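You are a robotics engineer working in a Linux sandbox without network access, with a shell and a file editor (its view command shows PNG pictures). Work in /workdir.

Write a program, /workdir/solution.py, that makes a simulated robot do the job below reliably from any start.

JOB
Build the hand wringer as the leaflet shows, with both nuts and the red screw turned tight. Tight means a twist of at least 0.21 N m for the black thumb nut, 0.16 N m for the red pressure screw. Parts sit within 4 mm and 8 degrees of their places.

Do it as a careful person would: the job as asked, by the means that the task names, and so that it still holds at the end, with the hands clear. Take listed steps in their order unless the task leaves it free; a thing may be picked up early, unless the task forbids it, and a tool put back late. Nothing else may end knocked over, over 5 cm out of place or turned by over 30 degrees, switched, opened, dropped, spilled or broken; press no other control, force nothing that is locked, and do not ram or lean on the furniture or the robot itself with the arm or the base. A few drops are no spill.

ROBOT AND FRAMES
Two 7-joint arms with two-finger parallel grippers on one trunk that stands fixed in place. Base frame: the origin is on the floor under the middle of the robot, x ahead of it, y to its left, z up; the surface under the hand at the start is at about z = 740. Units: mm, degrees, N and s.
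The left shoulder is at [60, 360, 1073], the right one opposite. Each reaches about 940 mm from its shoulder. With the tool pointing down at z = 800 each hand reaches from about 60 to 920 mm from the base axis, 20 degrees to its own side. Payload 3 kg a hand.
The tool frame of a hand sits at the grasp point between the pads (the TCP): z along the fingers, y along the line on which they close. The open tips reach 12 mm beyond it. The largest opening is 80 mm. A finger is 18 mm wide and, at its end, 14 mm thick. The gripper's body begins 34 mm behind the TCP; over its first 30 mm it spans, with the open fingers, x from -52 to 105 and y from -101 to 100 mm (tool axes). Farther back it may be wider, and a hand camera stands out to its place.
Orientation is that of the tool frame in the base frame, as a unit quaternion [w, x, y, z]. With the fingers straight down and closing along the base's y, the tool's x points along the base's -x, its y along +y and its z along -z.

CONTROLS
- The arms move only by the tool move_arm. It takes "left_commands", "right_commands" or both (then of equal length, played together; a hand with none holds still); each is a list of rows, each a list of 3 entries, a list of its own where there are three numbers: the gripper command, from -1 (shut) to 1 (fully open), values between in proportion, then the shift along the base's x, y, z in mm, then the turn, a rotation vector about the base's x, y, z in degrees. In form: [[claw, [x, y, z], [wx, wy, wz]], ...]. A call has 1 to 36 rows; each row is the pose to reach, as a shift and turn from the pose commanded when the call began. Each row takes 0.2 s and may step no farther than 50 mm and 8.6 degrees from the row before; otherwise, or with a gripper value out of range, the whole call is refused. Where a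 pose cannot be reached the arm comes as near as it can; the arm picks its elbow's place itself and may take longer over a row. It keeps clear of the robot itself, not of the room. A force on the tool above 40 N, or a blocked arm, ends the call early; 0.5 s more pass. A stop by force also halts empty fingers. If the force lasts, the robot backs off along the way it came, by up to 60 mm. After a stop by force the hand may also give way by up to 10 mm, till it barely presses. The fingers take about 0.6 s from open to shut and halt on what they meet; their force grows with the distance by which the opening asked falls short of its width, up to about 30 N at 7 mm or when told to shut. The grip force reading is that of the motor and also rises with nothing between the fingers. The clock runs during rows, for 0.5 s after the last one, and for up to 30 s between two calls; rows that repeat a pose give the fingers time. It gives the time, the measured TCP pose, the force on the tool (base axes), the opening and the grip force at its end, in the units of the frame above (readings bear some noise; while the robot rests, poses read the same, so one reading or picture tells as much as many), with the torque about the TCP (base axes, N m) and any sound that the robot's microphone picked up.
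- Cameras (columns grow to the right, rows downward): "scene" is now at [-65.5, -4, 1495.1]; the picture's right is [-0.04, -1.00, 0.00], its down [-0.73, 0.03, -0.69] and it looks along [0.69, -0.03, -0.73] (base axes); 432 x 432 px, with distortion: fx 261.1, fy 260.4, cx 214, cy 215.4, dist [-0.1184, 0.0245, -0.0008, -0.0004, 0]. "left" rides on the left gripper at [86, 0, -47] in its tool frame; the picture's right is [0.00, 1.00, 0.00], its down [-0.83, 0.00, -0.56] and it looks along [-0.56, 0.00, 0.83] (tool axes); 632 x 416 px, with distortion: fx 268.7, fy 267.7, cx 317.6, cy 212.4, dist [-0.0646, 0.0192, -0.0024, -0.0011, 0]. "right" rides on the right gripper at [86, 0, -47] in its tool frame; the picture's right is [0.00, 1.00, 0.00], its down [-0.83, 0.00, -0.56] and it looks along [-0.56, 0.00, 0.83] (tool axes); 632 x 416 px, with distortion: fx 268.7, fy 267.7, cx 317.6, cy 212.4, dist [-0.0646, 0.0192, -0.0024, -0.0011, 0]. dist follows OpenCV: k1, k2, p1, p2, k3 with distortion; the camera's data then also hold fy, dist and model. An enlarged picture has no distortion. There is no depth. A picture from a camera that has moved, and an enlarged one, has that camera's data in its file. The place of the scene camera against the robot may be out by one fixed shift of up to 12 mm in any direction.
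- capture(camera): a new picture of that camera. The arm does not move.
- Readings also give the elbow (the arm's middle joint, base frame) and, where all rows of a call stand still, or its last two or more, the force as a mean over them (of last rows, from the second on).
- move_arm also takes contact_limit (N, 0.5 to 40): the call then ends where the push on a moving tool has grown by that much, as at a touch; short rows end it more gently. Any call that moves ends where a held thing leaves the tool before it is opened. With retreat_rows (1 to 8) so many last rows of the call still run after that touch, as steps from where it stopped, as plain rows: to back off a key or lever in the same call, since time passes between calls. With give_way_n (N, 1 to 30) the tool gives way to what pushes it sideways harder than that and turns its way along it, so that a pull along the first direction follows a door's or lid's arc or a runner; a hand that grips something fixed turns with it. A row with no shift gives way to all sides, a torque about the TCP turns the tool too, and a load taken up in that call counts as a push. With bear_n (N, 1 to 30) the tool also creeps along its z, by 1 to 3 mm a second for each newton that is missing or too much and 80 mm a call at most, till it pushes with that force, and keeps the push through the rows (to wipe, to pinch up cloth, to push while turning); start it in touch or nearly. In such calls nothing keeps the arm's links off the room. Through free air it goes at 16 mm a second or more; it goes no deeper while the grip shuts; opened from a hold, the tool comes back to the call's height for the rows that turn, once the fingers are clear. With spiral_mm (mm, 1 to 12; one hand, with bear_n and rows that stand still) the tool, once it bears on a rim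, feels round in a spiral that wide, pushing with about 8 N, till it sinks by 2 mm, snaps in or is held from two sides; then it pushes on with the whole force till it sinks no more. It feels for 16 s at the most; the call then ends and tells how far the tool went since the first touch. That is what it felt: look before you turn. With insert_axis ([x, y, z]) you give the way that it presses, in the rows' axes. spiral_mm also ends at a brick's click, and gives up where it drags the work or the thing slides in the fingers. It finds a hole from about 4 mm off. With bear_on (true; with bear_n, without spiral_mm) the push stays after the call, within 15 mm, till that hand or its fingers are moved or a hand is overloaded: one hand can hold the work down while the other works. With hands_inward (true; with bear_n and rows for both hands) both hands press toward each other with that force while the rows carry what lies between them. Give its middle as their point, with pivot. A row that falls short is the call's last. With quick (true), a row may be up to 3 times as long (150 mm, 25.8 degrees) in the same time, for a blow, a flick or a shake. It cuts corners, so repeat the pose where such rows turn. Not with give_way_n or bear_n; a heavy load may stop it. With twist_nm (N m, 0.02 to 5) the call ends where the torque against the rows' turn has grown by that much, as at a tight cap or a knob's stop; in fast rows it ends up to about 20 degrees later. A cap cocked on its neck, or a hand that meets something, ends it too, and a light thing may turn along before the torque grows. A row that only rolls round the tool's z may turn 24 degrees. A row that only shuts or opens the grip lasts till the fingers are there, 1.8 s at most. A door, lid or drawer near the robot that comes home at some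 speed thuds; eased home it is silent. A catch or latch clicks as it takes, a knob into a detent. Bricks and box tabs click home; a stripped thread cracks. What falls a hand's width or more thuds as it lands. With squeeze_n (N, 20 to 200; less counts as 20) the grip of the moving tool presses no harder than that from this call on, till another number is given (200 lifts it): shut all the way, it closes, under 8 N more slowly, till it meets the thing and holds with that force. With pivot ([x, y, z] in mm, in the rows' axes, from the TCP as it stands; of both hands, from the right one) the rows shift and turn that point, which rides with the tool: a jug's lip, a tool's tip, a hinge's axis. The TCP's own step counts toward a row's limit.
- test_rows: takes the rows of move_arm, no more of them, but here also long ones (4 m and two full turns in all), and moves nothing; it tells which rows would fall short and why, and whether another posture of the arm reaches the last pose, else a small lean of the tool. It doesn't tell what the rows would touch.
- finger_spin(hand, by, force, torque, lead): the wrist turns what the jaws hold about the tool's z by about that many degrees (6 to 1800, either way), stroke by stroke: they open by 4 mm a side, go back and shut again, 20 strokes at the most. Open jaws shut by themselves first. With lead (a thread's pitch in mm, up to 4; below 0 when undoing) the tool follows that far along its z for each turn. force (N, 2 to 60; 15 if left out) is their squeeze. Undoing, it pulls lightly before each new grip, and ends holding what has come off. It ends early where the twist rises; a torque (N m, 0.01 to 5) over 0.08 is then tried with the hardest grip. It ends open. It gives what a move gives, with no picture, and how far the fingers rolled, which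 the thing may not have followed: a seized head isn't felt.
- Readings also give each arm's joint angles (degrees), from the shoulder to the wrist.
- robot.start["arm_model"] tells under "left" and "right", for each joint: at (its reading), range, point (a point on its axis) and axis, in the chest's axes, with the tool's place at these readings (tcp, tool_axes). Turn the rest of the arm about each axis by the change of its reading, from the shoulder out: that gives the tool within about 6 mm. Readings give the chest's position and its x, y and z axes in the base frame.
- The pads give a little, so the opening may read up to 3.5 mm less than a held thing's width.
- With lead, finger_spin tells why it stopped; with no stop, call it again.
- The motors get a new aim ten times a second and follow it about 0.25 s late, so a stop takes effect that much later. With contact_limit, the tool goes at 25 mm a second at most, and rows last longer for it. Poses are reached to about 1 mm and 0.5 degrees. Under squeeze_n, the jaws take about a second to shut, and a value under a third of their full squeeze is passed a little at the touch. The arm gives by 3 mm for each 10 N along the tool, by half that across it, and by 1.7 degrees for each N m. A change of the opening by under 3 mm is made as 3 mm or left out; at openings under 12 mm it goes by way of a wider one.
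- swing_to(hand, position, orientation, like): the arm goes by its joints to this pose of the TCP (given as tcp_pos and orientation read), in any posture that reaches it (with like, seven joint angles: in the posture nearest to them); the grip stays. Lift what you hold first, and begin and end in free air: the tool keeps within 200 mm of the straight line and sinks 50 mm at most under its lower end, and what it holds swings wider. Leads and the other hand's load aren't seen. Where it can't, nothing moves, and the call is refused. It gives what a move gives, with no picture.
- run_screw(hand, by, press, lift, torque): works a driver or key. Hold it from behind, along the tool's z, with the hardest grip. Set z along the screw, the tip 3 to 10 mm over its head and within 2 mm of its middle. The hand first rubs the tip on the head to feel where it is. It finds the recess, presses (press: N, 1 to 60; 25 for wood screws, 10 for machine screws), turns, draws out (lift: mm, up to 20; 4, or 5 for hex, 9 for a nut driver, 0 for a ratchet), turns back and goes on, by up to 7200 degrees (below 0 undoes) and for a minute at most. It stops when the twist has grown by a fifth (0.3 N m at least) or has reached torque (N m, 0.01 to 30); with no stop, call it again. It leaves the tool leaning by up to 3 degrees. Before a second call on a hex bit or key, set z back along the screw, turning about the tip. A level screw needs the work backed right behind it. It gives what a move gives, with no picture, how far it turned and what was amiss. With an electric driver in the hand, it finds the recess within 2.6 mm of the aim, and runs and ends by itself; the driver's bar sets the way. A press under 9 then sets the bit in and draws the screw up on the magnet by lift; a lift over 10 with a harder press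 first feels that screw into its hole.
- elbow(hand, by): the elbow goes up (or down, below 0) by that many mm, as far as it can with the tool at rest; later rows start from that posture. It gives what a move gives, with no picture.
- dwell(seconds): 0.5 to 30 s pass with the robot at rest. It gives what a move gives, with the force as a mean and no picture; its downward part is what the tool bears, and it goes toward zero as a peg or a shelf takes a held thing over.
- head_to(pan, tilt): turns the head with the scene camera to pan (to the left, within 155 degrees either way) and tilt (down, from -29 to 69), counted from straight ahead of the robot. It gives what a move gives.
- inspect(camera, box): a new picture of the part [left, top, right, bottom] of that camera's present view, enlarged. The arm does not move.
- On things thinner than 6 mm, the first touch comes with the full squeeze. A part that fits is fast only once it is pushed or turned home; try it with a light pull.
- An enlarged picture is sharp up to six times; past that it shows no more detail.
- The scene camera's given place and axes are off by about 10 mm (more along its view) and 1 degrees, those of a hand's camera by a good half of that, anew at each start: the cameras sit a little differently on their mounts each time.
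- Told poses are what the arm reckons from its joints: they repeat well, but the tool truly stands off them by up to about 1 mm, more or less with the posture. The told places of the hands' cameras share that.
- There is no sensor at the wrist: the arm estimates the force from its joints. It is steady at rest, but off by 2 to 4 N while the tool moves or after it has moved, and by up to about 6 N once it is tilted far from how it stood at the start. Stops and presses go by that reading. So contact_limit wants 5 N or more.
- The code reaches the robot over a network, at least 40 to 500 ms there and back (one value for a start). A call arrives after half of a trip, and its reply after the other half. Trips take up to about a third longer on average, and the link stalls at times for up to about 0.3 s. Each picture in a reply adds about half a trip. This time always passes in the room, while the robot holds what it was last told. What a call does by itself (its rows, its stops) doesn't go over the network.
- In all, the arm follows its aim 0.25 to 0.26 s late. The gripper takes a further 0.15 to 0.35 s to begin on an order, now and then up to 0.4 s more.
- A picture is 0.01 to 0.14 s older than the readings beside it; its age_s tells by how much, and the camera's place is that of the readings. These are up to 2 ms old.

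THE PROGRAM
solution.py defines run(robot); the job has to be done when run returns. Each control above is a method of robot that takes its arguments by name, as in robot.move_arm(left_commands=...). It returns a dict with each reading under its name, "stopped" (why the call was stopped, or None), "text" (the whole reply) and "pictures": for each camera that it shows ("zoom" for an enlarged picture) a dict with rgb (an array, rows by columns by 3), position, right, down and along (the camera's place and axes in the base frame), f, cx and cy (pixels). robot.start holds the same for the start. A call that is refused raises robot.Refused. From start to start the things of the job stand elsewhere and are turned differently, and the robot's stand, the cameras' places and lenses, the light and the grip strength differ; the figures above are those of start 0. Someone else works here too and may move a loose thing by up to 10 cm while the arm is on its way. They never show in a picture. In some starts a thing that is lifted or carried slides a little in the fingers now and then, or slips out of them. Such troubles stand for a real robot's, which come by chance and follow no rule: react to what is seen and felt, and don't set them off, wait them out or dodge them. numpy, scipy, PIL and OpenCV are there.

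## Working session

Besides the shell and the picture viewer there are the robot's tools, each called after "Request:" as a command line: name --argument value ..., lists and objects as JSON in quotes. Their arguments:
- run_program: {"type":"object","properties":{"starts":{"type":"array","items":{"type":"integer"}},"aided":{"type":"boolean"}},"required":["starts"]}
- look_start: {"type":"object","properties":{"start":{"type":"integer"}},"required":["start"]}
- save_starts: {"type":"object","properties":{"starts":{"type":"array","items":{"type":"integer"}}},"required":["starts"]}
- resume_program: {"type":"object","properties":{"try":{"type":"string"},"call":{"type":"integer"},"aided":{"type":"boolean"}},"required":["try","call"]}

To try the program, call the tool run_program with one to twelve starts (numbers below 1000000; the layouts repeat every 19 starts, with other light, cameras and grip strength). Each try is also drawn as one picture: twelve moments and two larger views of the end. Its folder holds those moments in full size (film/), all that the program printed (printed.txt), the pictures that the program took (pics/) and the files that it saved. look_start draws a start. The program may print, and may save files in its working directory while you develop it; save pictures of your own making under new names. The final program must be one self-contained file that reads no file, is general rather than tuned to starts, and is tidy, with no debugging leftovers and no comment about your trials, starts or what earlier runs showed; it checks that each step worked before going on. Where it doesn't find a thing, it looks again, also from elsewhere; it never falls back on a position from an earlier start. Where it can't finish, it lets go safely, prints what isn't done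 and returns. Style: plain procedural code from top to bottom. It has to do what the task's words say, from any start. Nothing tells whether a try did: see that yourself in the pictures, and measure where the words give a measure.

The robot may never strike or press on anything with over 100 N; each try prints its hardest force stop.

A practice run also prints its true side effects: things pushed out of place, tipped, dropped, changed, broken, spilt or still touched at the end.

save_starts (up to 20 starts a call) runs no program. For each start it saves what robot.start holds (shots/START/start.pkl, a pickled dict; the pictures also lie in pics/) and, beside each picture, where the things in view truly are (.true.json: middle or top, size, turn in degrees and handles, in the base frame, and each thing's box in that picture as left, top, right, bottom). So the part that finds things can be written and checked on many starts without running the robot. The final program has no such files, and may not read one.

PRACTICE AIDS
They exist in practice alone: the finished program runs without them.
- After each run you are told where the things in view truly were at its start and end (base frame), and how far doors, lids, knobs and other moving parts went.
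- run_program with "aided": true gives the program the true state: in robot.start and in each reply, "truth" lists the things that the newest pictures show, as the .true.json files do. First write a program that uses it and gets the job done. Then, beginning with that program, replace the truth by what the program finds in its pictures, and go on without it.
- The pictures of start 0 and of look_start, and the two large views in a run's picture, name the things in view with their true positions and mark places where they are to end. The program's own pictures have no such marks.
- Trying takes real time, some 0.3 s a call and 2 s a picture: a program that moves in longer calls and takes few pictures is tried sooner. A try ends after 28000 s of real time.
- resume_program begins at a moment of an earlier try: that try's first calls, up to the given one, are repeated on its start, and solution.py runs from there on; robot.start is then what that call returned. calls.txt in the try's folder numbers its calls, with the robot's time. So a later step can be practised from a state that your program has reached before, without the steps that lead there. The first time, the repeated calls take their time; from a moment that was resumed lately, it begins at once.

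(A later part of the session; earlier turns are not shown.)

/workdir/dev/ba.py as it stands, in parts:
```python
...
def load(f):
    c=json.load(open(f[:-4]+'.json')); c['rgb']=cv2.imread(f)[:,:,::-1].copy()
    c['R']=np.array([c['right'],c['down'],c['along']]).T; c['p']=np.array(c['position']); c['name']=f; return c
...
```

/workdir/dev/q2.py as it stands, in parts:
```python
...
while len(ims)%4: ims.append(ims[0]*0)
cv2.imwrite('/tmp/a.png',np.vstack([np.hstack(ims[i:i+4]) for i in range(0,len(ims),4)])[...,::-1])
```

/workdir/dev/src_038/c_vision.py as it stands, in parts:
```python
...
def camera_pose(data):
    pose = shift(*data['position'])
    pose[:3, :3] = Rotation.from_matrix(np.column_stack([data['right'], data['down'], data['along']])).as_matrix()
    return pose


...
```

View /workdir/runs/038_start428/film.png

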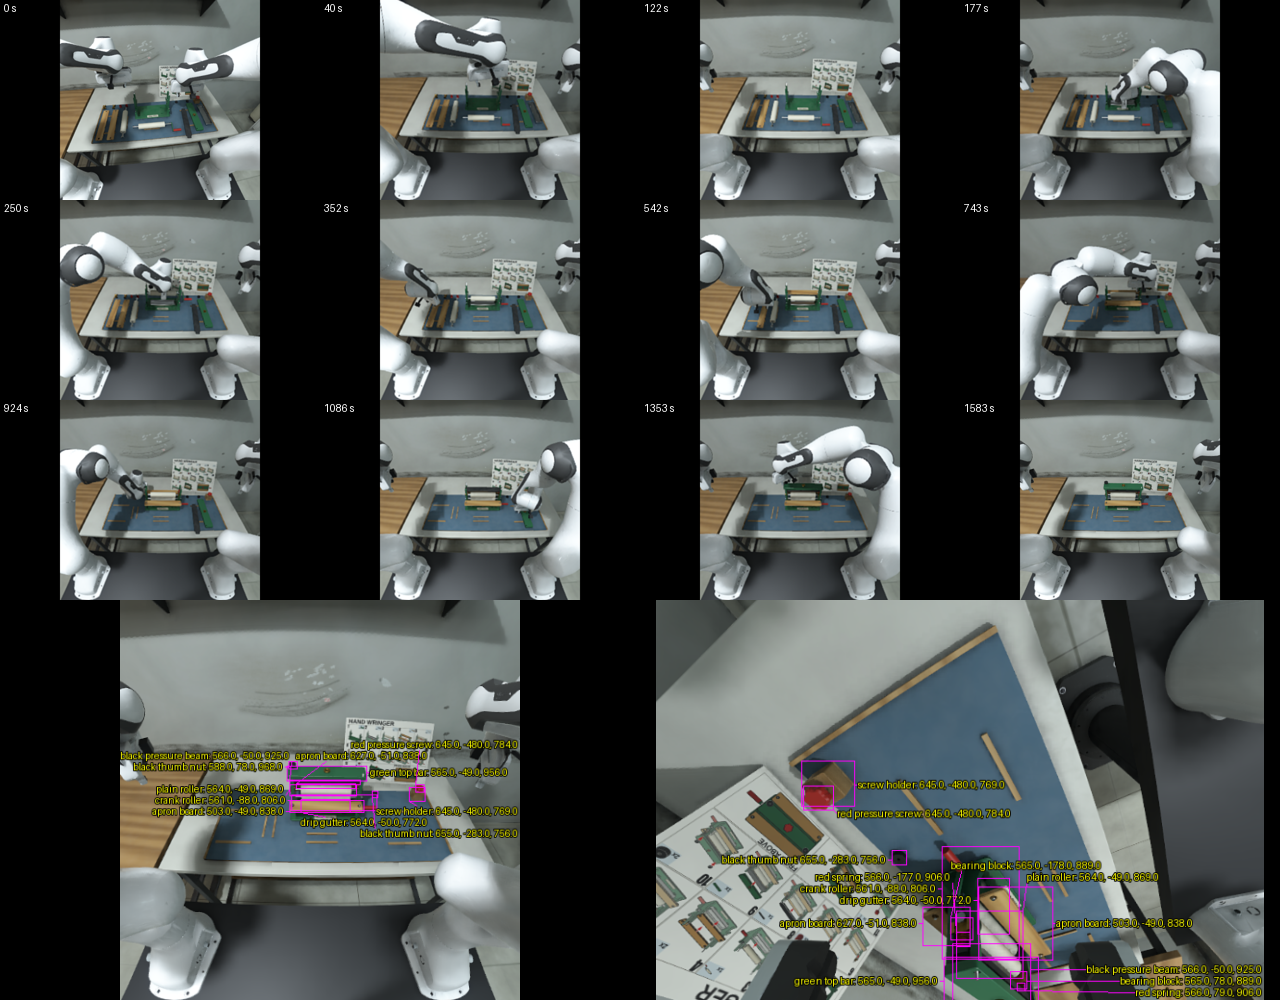

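```bash
cd /workdir; cat > dev/last.py <<'E'
# last.py run n [skip]: montage of the last n pictures
import sys,glob,json,cv2,numpy as np
fs=sorted(glob.glob('/workdir/runs/%s/pics/*.png'%sys.argv[1]),key=lambda f:int(f.split('/')[-1].split('_')[0]))
n=int(sys.argv[2]); k=int(sys.argv[3]) if len(sys.argv)>3 else 0
fs=fs[len(fs)-n-k:len(fs)-k]
ims=[]
for f in fs:
    im=cv2.resize(cv2.imread(f),(260,171)); c=json.load(open(f[:-4]+'.json'))
    cv2.putText(im,f.split('/')[-1].split('_')[0]+' '+str(np.round(c['position']).astype(int).tolist()),(2,12),0,0.4,(0,255,255),1); ims.append(im)
while len(ims)%6: ims.append(ims[0]*0)
cv2.imwrite('/tmp/a.png',np.vstack([np.hstack(ims[i:i+6]) for i in range(0,len(ims),6)]))
E
python3 dev/last.py 038_start428 36; sed -n 660,720p runs/038_start428/calls.txt | tr '\n' ';'
```

```text
660 1288.7 s move_arm;661 1290.6 s move_arm;662 1291.9 s move_arm;663 1293.0 s move_arm;664 1294.3 s move_arm;665 1295.5 s move_arm;666 1296.7 s move_arm;667 1297.9 s move_arm;668 1299.1 s move_arm;669 1300.3 s move_arm;670 1301.7 s move_arm;671 1303.6 s move_arm;672 1352.7 s finger_spin;673 1353.6 s move_arm;674 1356.4 s move_arm;675 1358.5 s move_arm;676 1359.8 s move_arm;677 1361.0 s move_arm;678 1362.2 s move_arm;679 1363.4 s move_arm;680 1364.6 s move_arm;681 1365.9 s move_arm;682 1367.4 s move_arm;683 1369.0 s move_arm;684 1370.5 s move_arm;685 1372.8 s move_arm;686 1373.2 s inspect;687 1375.8 s move_arm;688 1376.9 s elbow;689 1377.2 s inspect;690 1382.5 s move_arm;691 1382.8 s inspect;692 1384.0 s inspect;693 1388.2 s move_arm;694 1392.3 s move_arm;695 1392.5 s inspect;696 1397.8 s move_arm;697 1400.0 s move_arm;698 1401.2 s elbow;699 1401.4 s inspect;700 1410.4 s move_arm;701 1411.6 s move_arm;702 1411.9 s inspect;703 1412.4 s inspect;704 1417.9 s move_arm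;705 1420.0 s move_arm;706 1422.1 s elbow;707 1426.0 s move_arm;708 1426.3 s inspect;709 1431.5 s move_arm;710 1432.8 s elbow;711 1433.2 s inspect;712 1443.1 s move_arm;713 1444.2 s elbow;714 1446.1 s move_arm;715 1446.3 s inspect;716 1446.8 s inspect;717 1452.3 s move_arm;718 1453.9 s move_arm;719 1455.9 s elbow;720 1456.2 s inspect;
```

View /tmp/a.png

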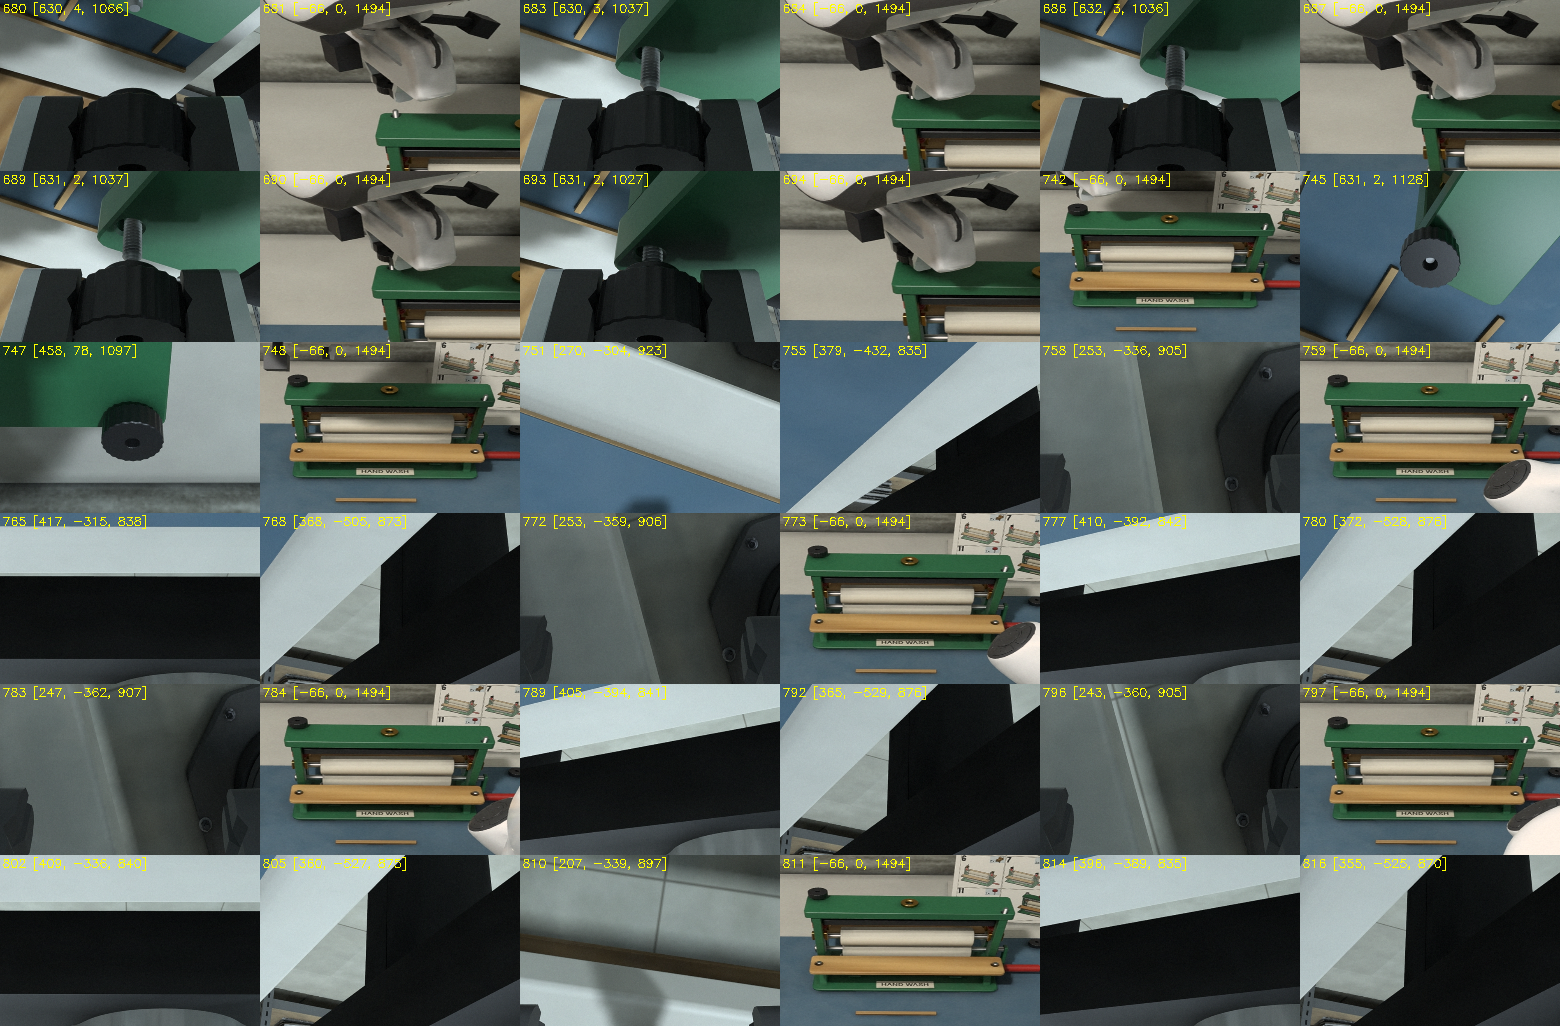

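```bash
cd /workdir; cat dev/c3.py; cat dev/c1.py; cat dev/snap.py; cat dev/hook2.py; ls dev
```

```text
exec(open('/workdir/dev/c1.py').read())
rng=np.random.default_rng(0)
_b=best_of
def best_of(res):
    res=list(res); print('  ',*['%.2f/%.1f'%(s,norm((m-_b(res)[1])[:3,3])) for s,m in res]); return _b(res)
for d in sorted(glob.glob('/workdir/runs/'+sys.argv[1])):
    r,job,views=calib_case(os.path.basename(d)); true=r.S[0]['poses'][0]
    if '407' not in d: job.frame.pose=job.board.pose=shift(*true[:2,3]+rng.uniform(-60,60,2),749)@turn(rng.normal()*Z)
    t=time.time(); calibrate(job,views)
    print(d[-3:],'%.1fs'%(time.time()-t),vec(inverse(true)@job.frame.pose)[:3],[round(norm((a.camera.mount-c[0])[:3,3]),1) for a,c in zip(job.arms,r.S[0]['cams'][1:])],[round(support(v,job.frame,[job.board]),2) for v in views])
    r.restore(r.S[0]); old=job.scene.mount
    n=int([x for x in open(r.d+'/log.txt',errors='ignore') if ' scene [' in x][0].split('#')[1].split()[0])
    q=[r.picture(n-1),r.picture(n)]
    photograph=lambda *a:q.pop(0)
    calibrate_scene(job); print('   scene change',vec(inverse(old)@job.scene.mount),flush=True)
exec(open('/workdir/dev/snap.py').read())
def calib_case(name):
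    r=Run(name); job=r.job
    idx=sorted(r.files)
    l=[x for x in open(r.d+'/log.txt',errors='ignore') if ' frame [' in x][0]
    v=np.array(l.split('[')[1].split(']')[0].split(),float)
    job.frame.pose=job.board.pose=twist(v)
    n=int([x for x in open(r.d+'/log.txt',errors='ignore') if ' calibrated' in x][0].split('#')[1].split()[0])
    pics=[r.picture(i) for i in idx if i<=n]
    return r,job,[[p for p in pics if p.cam==c] for c in ('left','right')]
if sys.argv[0].endswith('c1.py'):
    r,job,views=calib_case(sys.argv[1]); print(vec(job.frame.pose))
    calibrate(job,views)
    print(vec(job.frame.pose),[vec(a.camera.mount) for a in job.arms])
    for v in views: print([round(support([p],job.frame,[job.frame,job.board]),2) for p in v],[round(support([p],job.board,[job.frame,job.board]),2) for p in v])
    mont([draw(p,[job.frame,job.board],[job.frame,job.board]) for p in views[0]],2)
exec(open('/workdir/dev/k1.py').read().split("if sys.argv[0]")[0])
import os
class Run:
    def __init__(s,name):
        s.name=name; s.d='/workdir/runs/'+name; s.R=records(s.d); s.S=pickle.load(open(s.d+'/snaps.pkl','rb'))
        files=[x for x in sorted(glob.glob(s.d+'/pics/*.png'),key=lambda x:int(os.path.basename(x).split('_')[0])) if 'zoom' in x]
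        s.files=dict(zip([i for i,r in enumerate(s.R) if r[0]=='inspect'],files))
        st=s.R[0][2]
        for p in st['pictures'].values(): p['rgb']=cv2.imdecode(p['rgb'],1) if p['rgb'].ndim<3 else p['rgb']
        s.job=set_up(Record(start=st))
    def restore(s,sn):
        job=s.job
        for b,p in zip(job.bodies,sn['poses']): b.pose=p
        for b,p in zip(job.parts,sn['seats']): b.seat=p
        job.leaflet.shape=leaflet_shape(sn['leaf'])
        for a,v in zip(job.arms,sn['arms']):
            vars(a).update(v); a.held=None if v['held'] is None else job.bodies[v['held']]
        for c,v in zip((job.scene,job.arms[0].camera,job.arms[1].camera),sn['cams']): c.mount,c.gain,c.place=v
        return job,job.bodies[sn['part']],job.arms[sn['arm']=='right']
    def at(s,n,tag=None): return [x for x in s.S if x['n']<=n and tag in(None,x['tag'])][-1]
    def picture(s,i):
        job=s.job; cam=dict(scene=job.scene,left=job.arms[0].camera,right=job.arms[1].camera)[s.R[i][1]['camera']]
        for j in range(max(0,i-6),i+1): read(job,s.R[j][2])
        robot=[b for a in job.arms for b in hand_bodies(a.tool,a.gap)+[Record(shape=FOREARM,pose=forearm_now(a))]]
        p=make_picture(loadpic(s.files[i]),cam.mount,cam.gain,robot); p.cam=cam.name; p.n=i; return p
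    def pictures(s,sn,most=9):
        nxt=min([x['n'] for x in s.S if x['n']>sn['n']]+[1e9])
        return [s.picture(i) for i in sorted(s.files) if sn['n']<i<=nxt][:most]
    def rel(s,T): return vec(inverse(s.job.frame.pose)@T).round(1)
def crop(p,part,bodies,size=200,targets=None,pad=1.7):
    u=project(p,corners(part)); c=(u.min(0)+u.max(0))/2; h=np.ptp(u,axis=0).max()*pad/2; sc=size/2/h
    im=draw(p,[part] if targets is None else targets,bodies,sc); return cv2.getRectSubPix(im,(size,size),tuple(map(float,(c+.5)*sc)))
def label(im,t): cv2.putText(im,str(t),(2,12),0,0.42,(0,255,255),1); return im
_wrap('support',lambda r,*a:_J.update(sup=round(float(r),2)))
_wrap('find_leaflet',lambda r,job,arm:log('leaflet',r,rel(job.leaflet.pose)))
_wrap('take_stock',lambda r,job,p:log('stock',_J['dt'],[(p.name[:9],None if p.pose is None else rel(p.pose)[:3].round().tolist()) for p in job.parts if p.seat is None]))
_wrap('look_closely',lambda r,job,part:log('look',part.name,r,rel(part.pose),_J['sup'],_J['dt']))
_wrap('plan',lambda r,job,part,*a:log('plan',part.name,*((None,) if r is None else (r.arm.name,round(r.cost,1),'w',r.grip.width,r.grip.opening,'pick',rel(part.pose@r.same@r.grip.pose@DOWN),'put',rel(r.goal@r.grip.pose@DOWN))),_J['dt']))
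_wrap('grasp',lambda r,job,part,m:log('grasp',r,m.arm.gap,rel(part.pose),_J['sup']))
_wrap('measure',lambda r,job,arm,h:log('  measure',r,rel(arm.held.pose),'tool in part',vec(inverse(arm.hold)@DOWN).round(1),_J['sup'],_J['dt']))
_wrap('insert',lambda r,job,arm,*a:log('insert',r,arm.gap))
_wrap('put_down',lambda r,*a:log('put down'))
_wrap('twist_borne',lambda r,job,arm,*a:log('  borne',round(r,2),arm.moment[2],arm.joints[6],arm.tool[2,3]))
_wrap('recognise',lambda r,*a:_J.update(sup=round(float(r[0]),2)))
_wrap('tighten',lambda r,*a:log('tighten',r))
_wrap('install',lambda r,job,part,seat:log('DONE',part.name,np.round(misfit(part,job.frame.pose@seat),1)))
_wrap('survey_frame',lambda r,*a:log('survey frame'))
_wrap('hang_crank',lambda r,job,*a:job.parts[1].seat is not None and log('  crank',rel(job.parts[1].pose)[4],'frame',vec(job.frame.pose)[[0,1,5]]))
def _snap(tag,part=None,arm=None):
    job=_J['job']
    _J.setdefault('snaps',[]).append(dict(tag=tag,n=_J.get('n',0),part=next((k for k,b in enumerate(job.bodies) if b is part),None),arm=arm and arm.name,poses=[b.pose for b in job.bodies],seats=[p.seat for p in job.parts],leaf=job.leaflet.shape.high[1],
        arms=[{k:v for k,v in vars(a).items() if k not in('camera','held','balked')}|dict(held=next((k for k,b in enumerate(job.bodies) if b is a.held),None),balked=list(a.balked)) for a in job.arms],
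        cams=[(c.mount,c.gain,c.place) for c in (job.scene,job.arms[0].camera,job.arms[1].camera)]))
def _before(name,fn):
    if name not in globals(): return
    g=globals()[name]
    def f(*a,**k): fn(*a,**k); return g(*a,**k)
    globals()[name]=f
_before('measure',lambda job,arm,*a:_snap('measure',arm.held,arm))
_before('look_closely',lambda job,part,*a:_snap('look',part))
_before('grasp',lambda job,part,m:_snap('grasp',part,m.arm))
_before('plan_seating',lambda job,part,*a:_snap('plan',part))
_before('look_on_board',lambda job,part,*a:_snap('everywhere',part))
_before('look_on_frame',lambda job,part,*a:_snap('onframe',part))
_before('look_on_table',lambda job,part,*a:_snap('ontable',part))
_wrap('look_on_frame',lambda r,job,part:log('on frame',r))
_wrap('look_on_table',lambda r,job,part:log('on table',r))
def _save():
    with open(_J.get('dir','.')+'/snaps.pkl','wb') as f: _pk.dump(_J.get('snaps',[]),f)
_wrap('lift',lambda r,job,arm:r or log('LIFT FAILED'))
F
L
S
ba.py
base0.py
base1.py
c1.py
c2.py
c3.py
calls.py
data
e1.py
e2.py
e3.py
e4.py
e5.py
e6.py
e7.py
e8.py
hook.py
hook2.py
k1.py
last.py
lay.py
lib.py
m1.py
m2.py
m3.py
m4.py
m5.py
m6.py
m7.py
m8.py
mk.py
n1.py
n10.py
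n11.py
n12.py
n13.py
n14.py
n2.py
n3.py
n4.py
n5.py
n6.py
n7.py
n8.py
n9.py
p1.py
p2.py
p3.py
p4.py
p5.py
p6.py
p7.py
p8.py
p9.py
q1.py
q10.py
q11.py
q12.py
q13.py
q14.py
q2.py
q3.py
q4.py
q5.py
q6.py
q7.py
q8.py
q9.py
replay.py
replay2.py
res.py
s1.py
s2.py
sets.py
snap.py
solution_034.py
solution_038.py
src_021
src_031
src_034
src_037
src_038
sub.py
sum.sh
t1.py
t10.py
t2.py
t3.py
t4.py
t5.py
t6.py
t9.py
w1.py
w2.py
x1.py
```

```bash
cd /workdir; python3 - <<'E'
import cv2,numpy as np
ims=[cv2.imread('runs/038_start%d/film.png'%s)[600:] for s in (430,432,435)]
cv2.imwrite('/tmp/b.png',np.vstack(ims))
E
```

```text
(no output)
```

View /tmp/b.png

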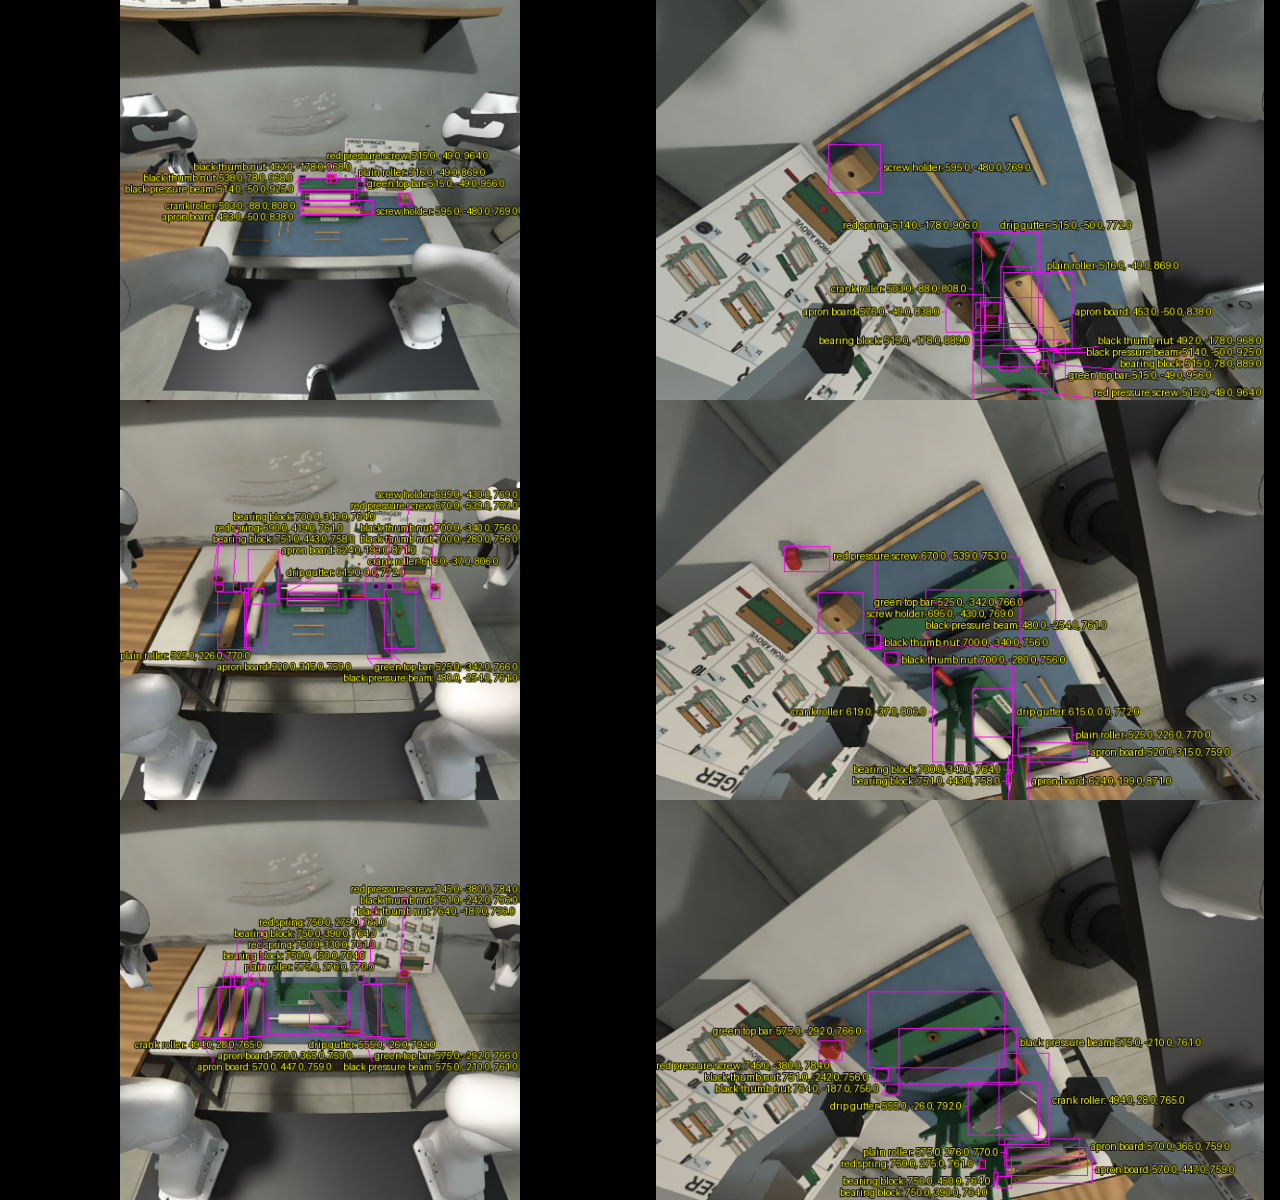

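```bash
cd /workdir; ls runs/038_start432/film; wc -l runs/038_start43[025]/calls.txt; ls runs/038_start432/pics/*.png | wc -l; ls runs/038_start435/pics/*.png | wc -l; python3 - <<'E'
import cv2,numpy as np,glob
fs=sorted(glob.glob('runs/038_start432/film/*.png')); print(fs, cv2.imread(fs[0]).shape)
ims=[cv2.resize(cv2.imread(f)[90:300,20:412],(520,280)) for f in fs[:12]]
cv2.imwrite('/tmp/b.png',np.vstack([np.hstack(ims[i:i+3]) for i in range(0,12,3)]))
E
```

```text
00_0s.png
01_22s.png
02_50s.png
03_120s.png
04_154s.png
05_202s.png
06_253s.png
07_322s.png
08_415s.png
09_575s.png
10_746s.png
11_918s.png
  911 runs/038_start430/calls.txt
  415 runs/038_start432/calls.txt
  354 runs/038_start435/calls.txt
 1680 total
152
132
['runs/038_start432/film/00_0s.png', 'runs/038_start432/film/01_22s.png', 'runs/038_start432/film/02_50s.png', 'runs/038_start432/film/03_120s.png', 'runs/038_start432/film/04_154s.png', 'runs/038_start432/film/05_202s.png', 'runs/038_start432/film/06_253s.png', 'runs/038_start432/film/07_322s.png', 'runs/038_start432/film/08_415s.png', 'runs/038_start432/film/09_575s.png', 'runs/038_start432/film/10_746s.png', 'runs/038_start432/film/11_918s.png'] (400, 640, 3)
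```

View /tmp/b.png

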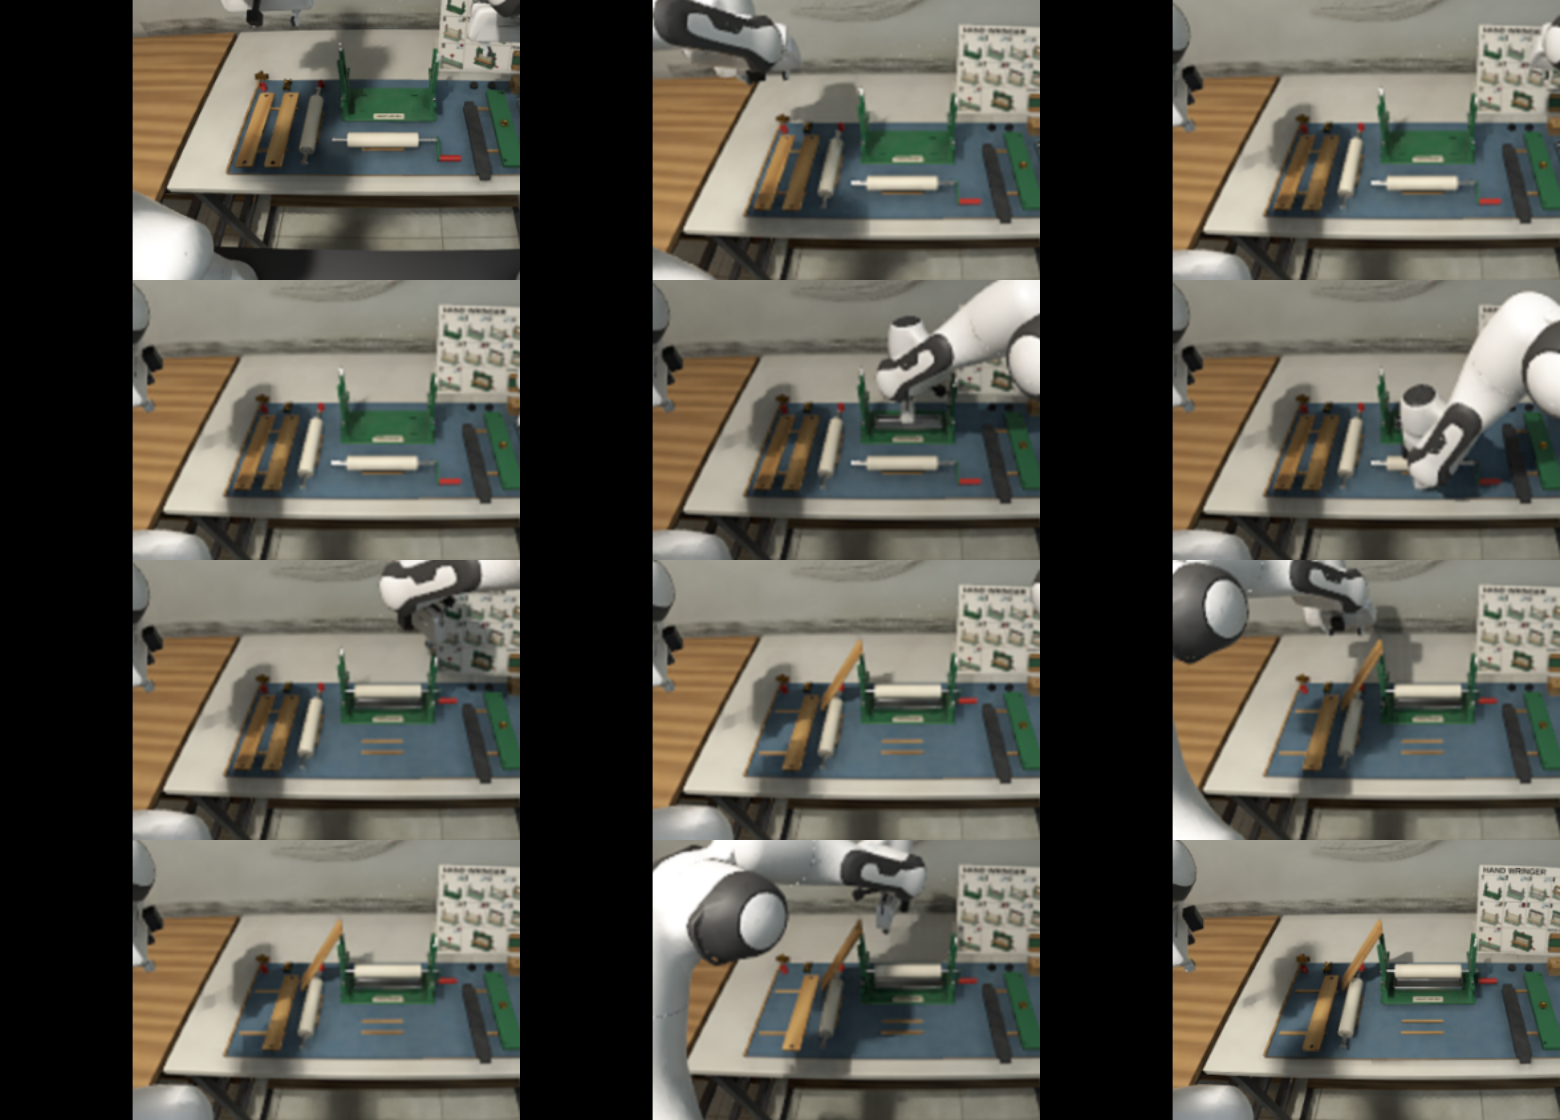

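```bash
cd /workdir; ls runs/038_start428/pics | head -50 | tr '\n' ' '; cat runs/038_start428/pics/802_zoom.json; echo; head -70 runs/038_start428/calls.txt | tr '\n' ';'; cat dev/hook.py dev/mk.py; python3 -c "
import cv2; print(cv2.__version__); print(cv2.createLineSegmentDetector)"; python3 dev/last.py 038_start430 42
```

```text
000_left.json 000_left.png 000_right.json 000_right.png 000_scene.json 000_scene.png 005_scene.json 005_scene.png 006_zoom.json 006_zoom.png 009_zoom.json 009_zoom.png 011_zoom.json 011_zoom.png 015_zoom.json 015_zoom.png 017_zoom.json 017_zoom.png 021_zoom.json 021_zoom.png 024_zoom.json 024_zoom.png 029_zoom.json 029_zoom.png 033_zoom.json 033_zoom.png 037_zoom.json 037_zoom.png 039_zoom.json 039_zoom.png 043_zoom.json 043_zoom.png 046_zoom.json 046_zoom.png 049_zoom.json 049_zoom.png 052_zoom.json 052_zoom.png 059_zoom.json 059_zoom.png 060_zoom.json 060_zoom.png 061_zoom.json 061_zoom.png 063_zoom.json 063_zoom.png 066_zoom.json 066_zoom.png 071_zoom.json 071_zoom.png {"position": [409.0, -335.9, 839.5], "right": [-0.0014, -1.0, -0.0009], "down": [-0.4947, -0.0001, 0.8691], "along": [-0.8691, 0.0017, -0.4947], "f": 915.0, "cx": 329.9, "cy": 162.8, "age_s": 0.074}
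1 3.4 s move_arm;2 6.6 s move_arm;3 8.0 s head_to;4 8.3 s capture;5 8.8 s inspect;6 15.9 s move_arm;7 16.3 s inspect;8 20.6 s move_arm;9 20.9 s inspect;10 25.1 s move_arm;11 26.2 s elbow;12 26.5 s inspect;13 29.5 s move_arm;14 29.8 s inspect;15 33.8 s move_arm;16 34.9 s elbow;17 35.2 s inspect;18 39.6 s move_arm;19 40.0 s inspect;20 44.0 s move_arm;21 45.8 s elbow;22 49.8 s move_arm;23 50.3 s inspect;24 54.8 s move_arm;25 56.0 s elbow;26 56.3 s inspect;27 60.5 s move_arm;28 61.6 s elbow;29 61.9 s inspect;30 65.2 s move_arm;31 65.5 s inspect;32 69.6 s move_arm;33 70.7 s elbow;34 71.0 s inspect;35 75.2 s move_arm;36 75.5 s inspect;37 80.4 s move_arm;38 80.7 s inspect;39 83.1 s move_arm;40 84.2 s elbow;41 84.6 s inspect;42 116.2 s move_arm;43 117.2 s elbow;44 120.8 s move_arm;45 122.3 s elbow;46 122.6 s inspect;47 123.0 s inspect;48 123.7 s inspect;49 126.5 s move_arm;50 126.8 s inspect;51 132.1 s move_arm;52 132.4 s inspect;53 138.7 s move_arm;54 141.3 s move_arm;55 142.4 s elbow;56 142.7 s inspect;57 147.7 s move_arm;58 149.8 s move_arm;59 152.8 s move_arm;60 158.0 s move_arm;61 160.4 s move_arm;62 167.3 s move_arm;63 167.6 s inspect;64 168.1 s inspect;65 170.8 s move_arm;66 171.1 s inspect;67 171.6 s inspect;68 174.2 s move_arm;69 174.4 s inspect;70 174.9 s inspect;
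# ---- development hooks (not part of the final program)
import pickle as _pk, time as _time, traceback as _tb, io as _io
np.set_printoptions(precision=2,suppress=True,linewidth=200)
_J={}
def log(*a):
    with open(_J.get('logfile','log.txt'),'a') as f: print('%6.1f #%d'%(_J.get('t',0),_J.get('n',0)),*a,file=f)
def vec(T): return None if T is None else np.r_[T[:3,3],turn_vector(T)].round(2)
class _Rec:
    def __init__(s,r):
        s.r=r; s.start=r.start; s.Refused=r.Refused; s.f=None
        if not _J.get('replay'): s.f=_J['rec']=_io.BytesIO(); s.dump('start',{},r.start)
    def dump(s,n,k,r):
        if s.f is None: return
        r=dict(r); r['pictures']={c:dict(p,rgb=cv2.imencode('.png',p['rgb'],[cv2.IMWRITE_PNG_COMPRESSION,1])[1] if n=='start' else None) for c,p in r.get('pictures',{}).items()}
        _pk.dump((n,k,r),s.f); s.f.flush()
    def __getattr__(s,n):
        def f(**k):
            if _J.get('t',0)>3600: raise RuntimeError('time cap')
            r=getattr(s.r,n)(**k); s.dump(n,k,r); _J['n']=_J.get('n',0)+1; _J['t']=r.get('time_s',_J.get('t',0))
            if 'truth' in r: _J['truth']=r['truth']
            if n in('elbow','swing_to'): log('   ',n,k['hand'],r[k['hand']+'_joint angles'],r['stopped'] or '')
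            if n in('move_arm','finger_spin'):
                h=k.get('hand') or ('left' if 'left_commands' in k else 'right')
                if r['stopped'] or n=='finger_spin' or norm(r[h+'_contact_force'])>9: log('   ',n,h,r[h+'_tcp_pos'],'F',r[h+'_contact_force'],'o',r[h+'_opening'],r.get('fingers rolled',''),(r['stopped'] or '')[:150])
            return r
        return f
def _wrap(name,after):
    if name not in globals(): return
    g=globals()[name]
    def f(*a,**k):
        t=_time.process_time(); r=g(*a,**k); _J['dt']=round(_time.process_time()-t,1); after(r,*a,**k); return r
    globals()[name]=f
def rel(T): return None if T is None else vec(inverse(_J['job'].frame.pose)@T).round(1)
_wrap('set_up',lambda r,*a:_J.update(job=r))
_wrap('find_frame',lambda r,job:log('frame',vec(job.frame.pose),job.scene.gain,_J['dt']))
_wrap('calibrate',lambda r,job,v:log('calibrated',vec(job.frame.pose),*[(vec(a.camera.mount),a.camera.gain) for a in job.arms],_J['dt']))
_wrap('calibrate_scene',lambda r,job:log('scene',vec(job.scene.mount),_J['dt']))
_wrap('travel',lambda r,job,arm,goal,*a,**k:r or log('TRAVEL FAILED',arm.name,vec(goal),vec(arm.tool)))
#MORE
_run=run
def run(robot):
    try: _run(_Rec(robot))
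    except EOFError: raise
    except Exception: log(_tb.format_exc()); print(_tb.format_exc()[-600:])
    log('end cpu',_time.process_time())
    _save()
    if 'rec' in _J:
        with open('rec.pkl','wb') as f: f.write(_J['rec'].getvalue())
import glob,sys,os
s=''.join(open(f).read() for f in sorted(glob.glob('/workdir/src/*.py')))
for f in sys.argv[1:]:
    if f!='clean': s+=open(f).read()
if 'clean' not in sys.argv:
    s+=open('/workdir/dev/hook.py').read().replace('#MORE',open('/workdir/dev/hook2.py').read() if os.path.exists('/workdir/dev/hook2.py') else '')
open('/workdir/solution.py','w').write(s.rstrip()+'\n'); compile(s,'s','exec'); print(len(s.split('\n')),'lines')
4.12.0
<built-in function createLineSegmentDetector>
```

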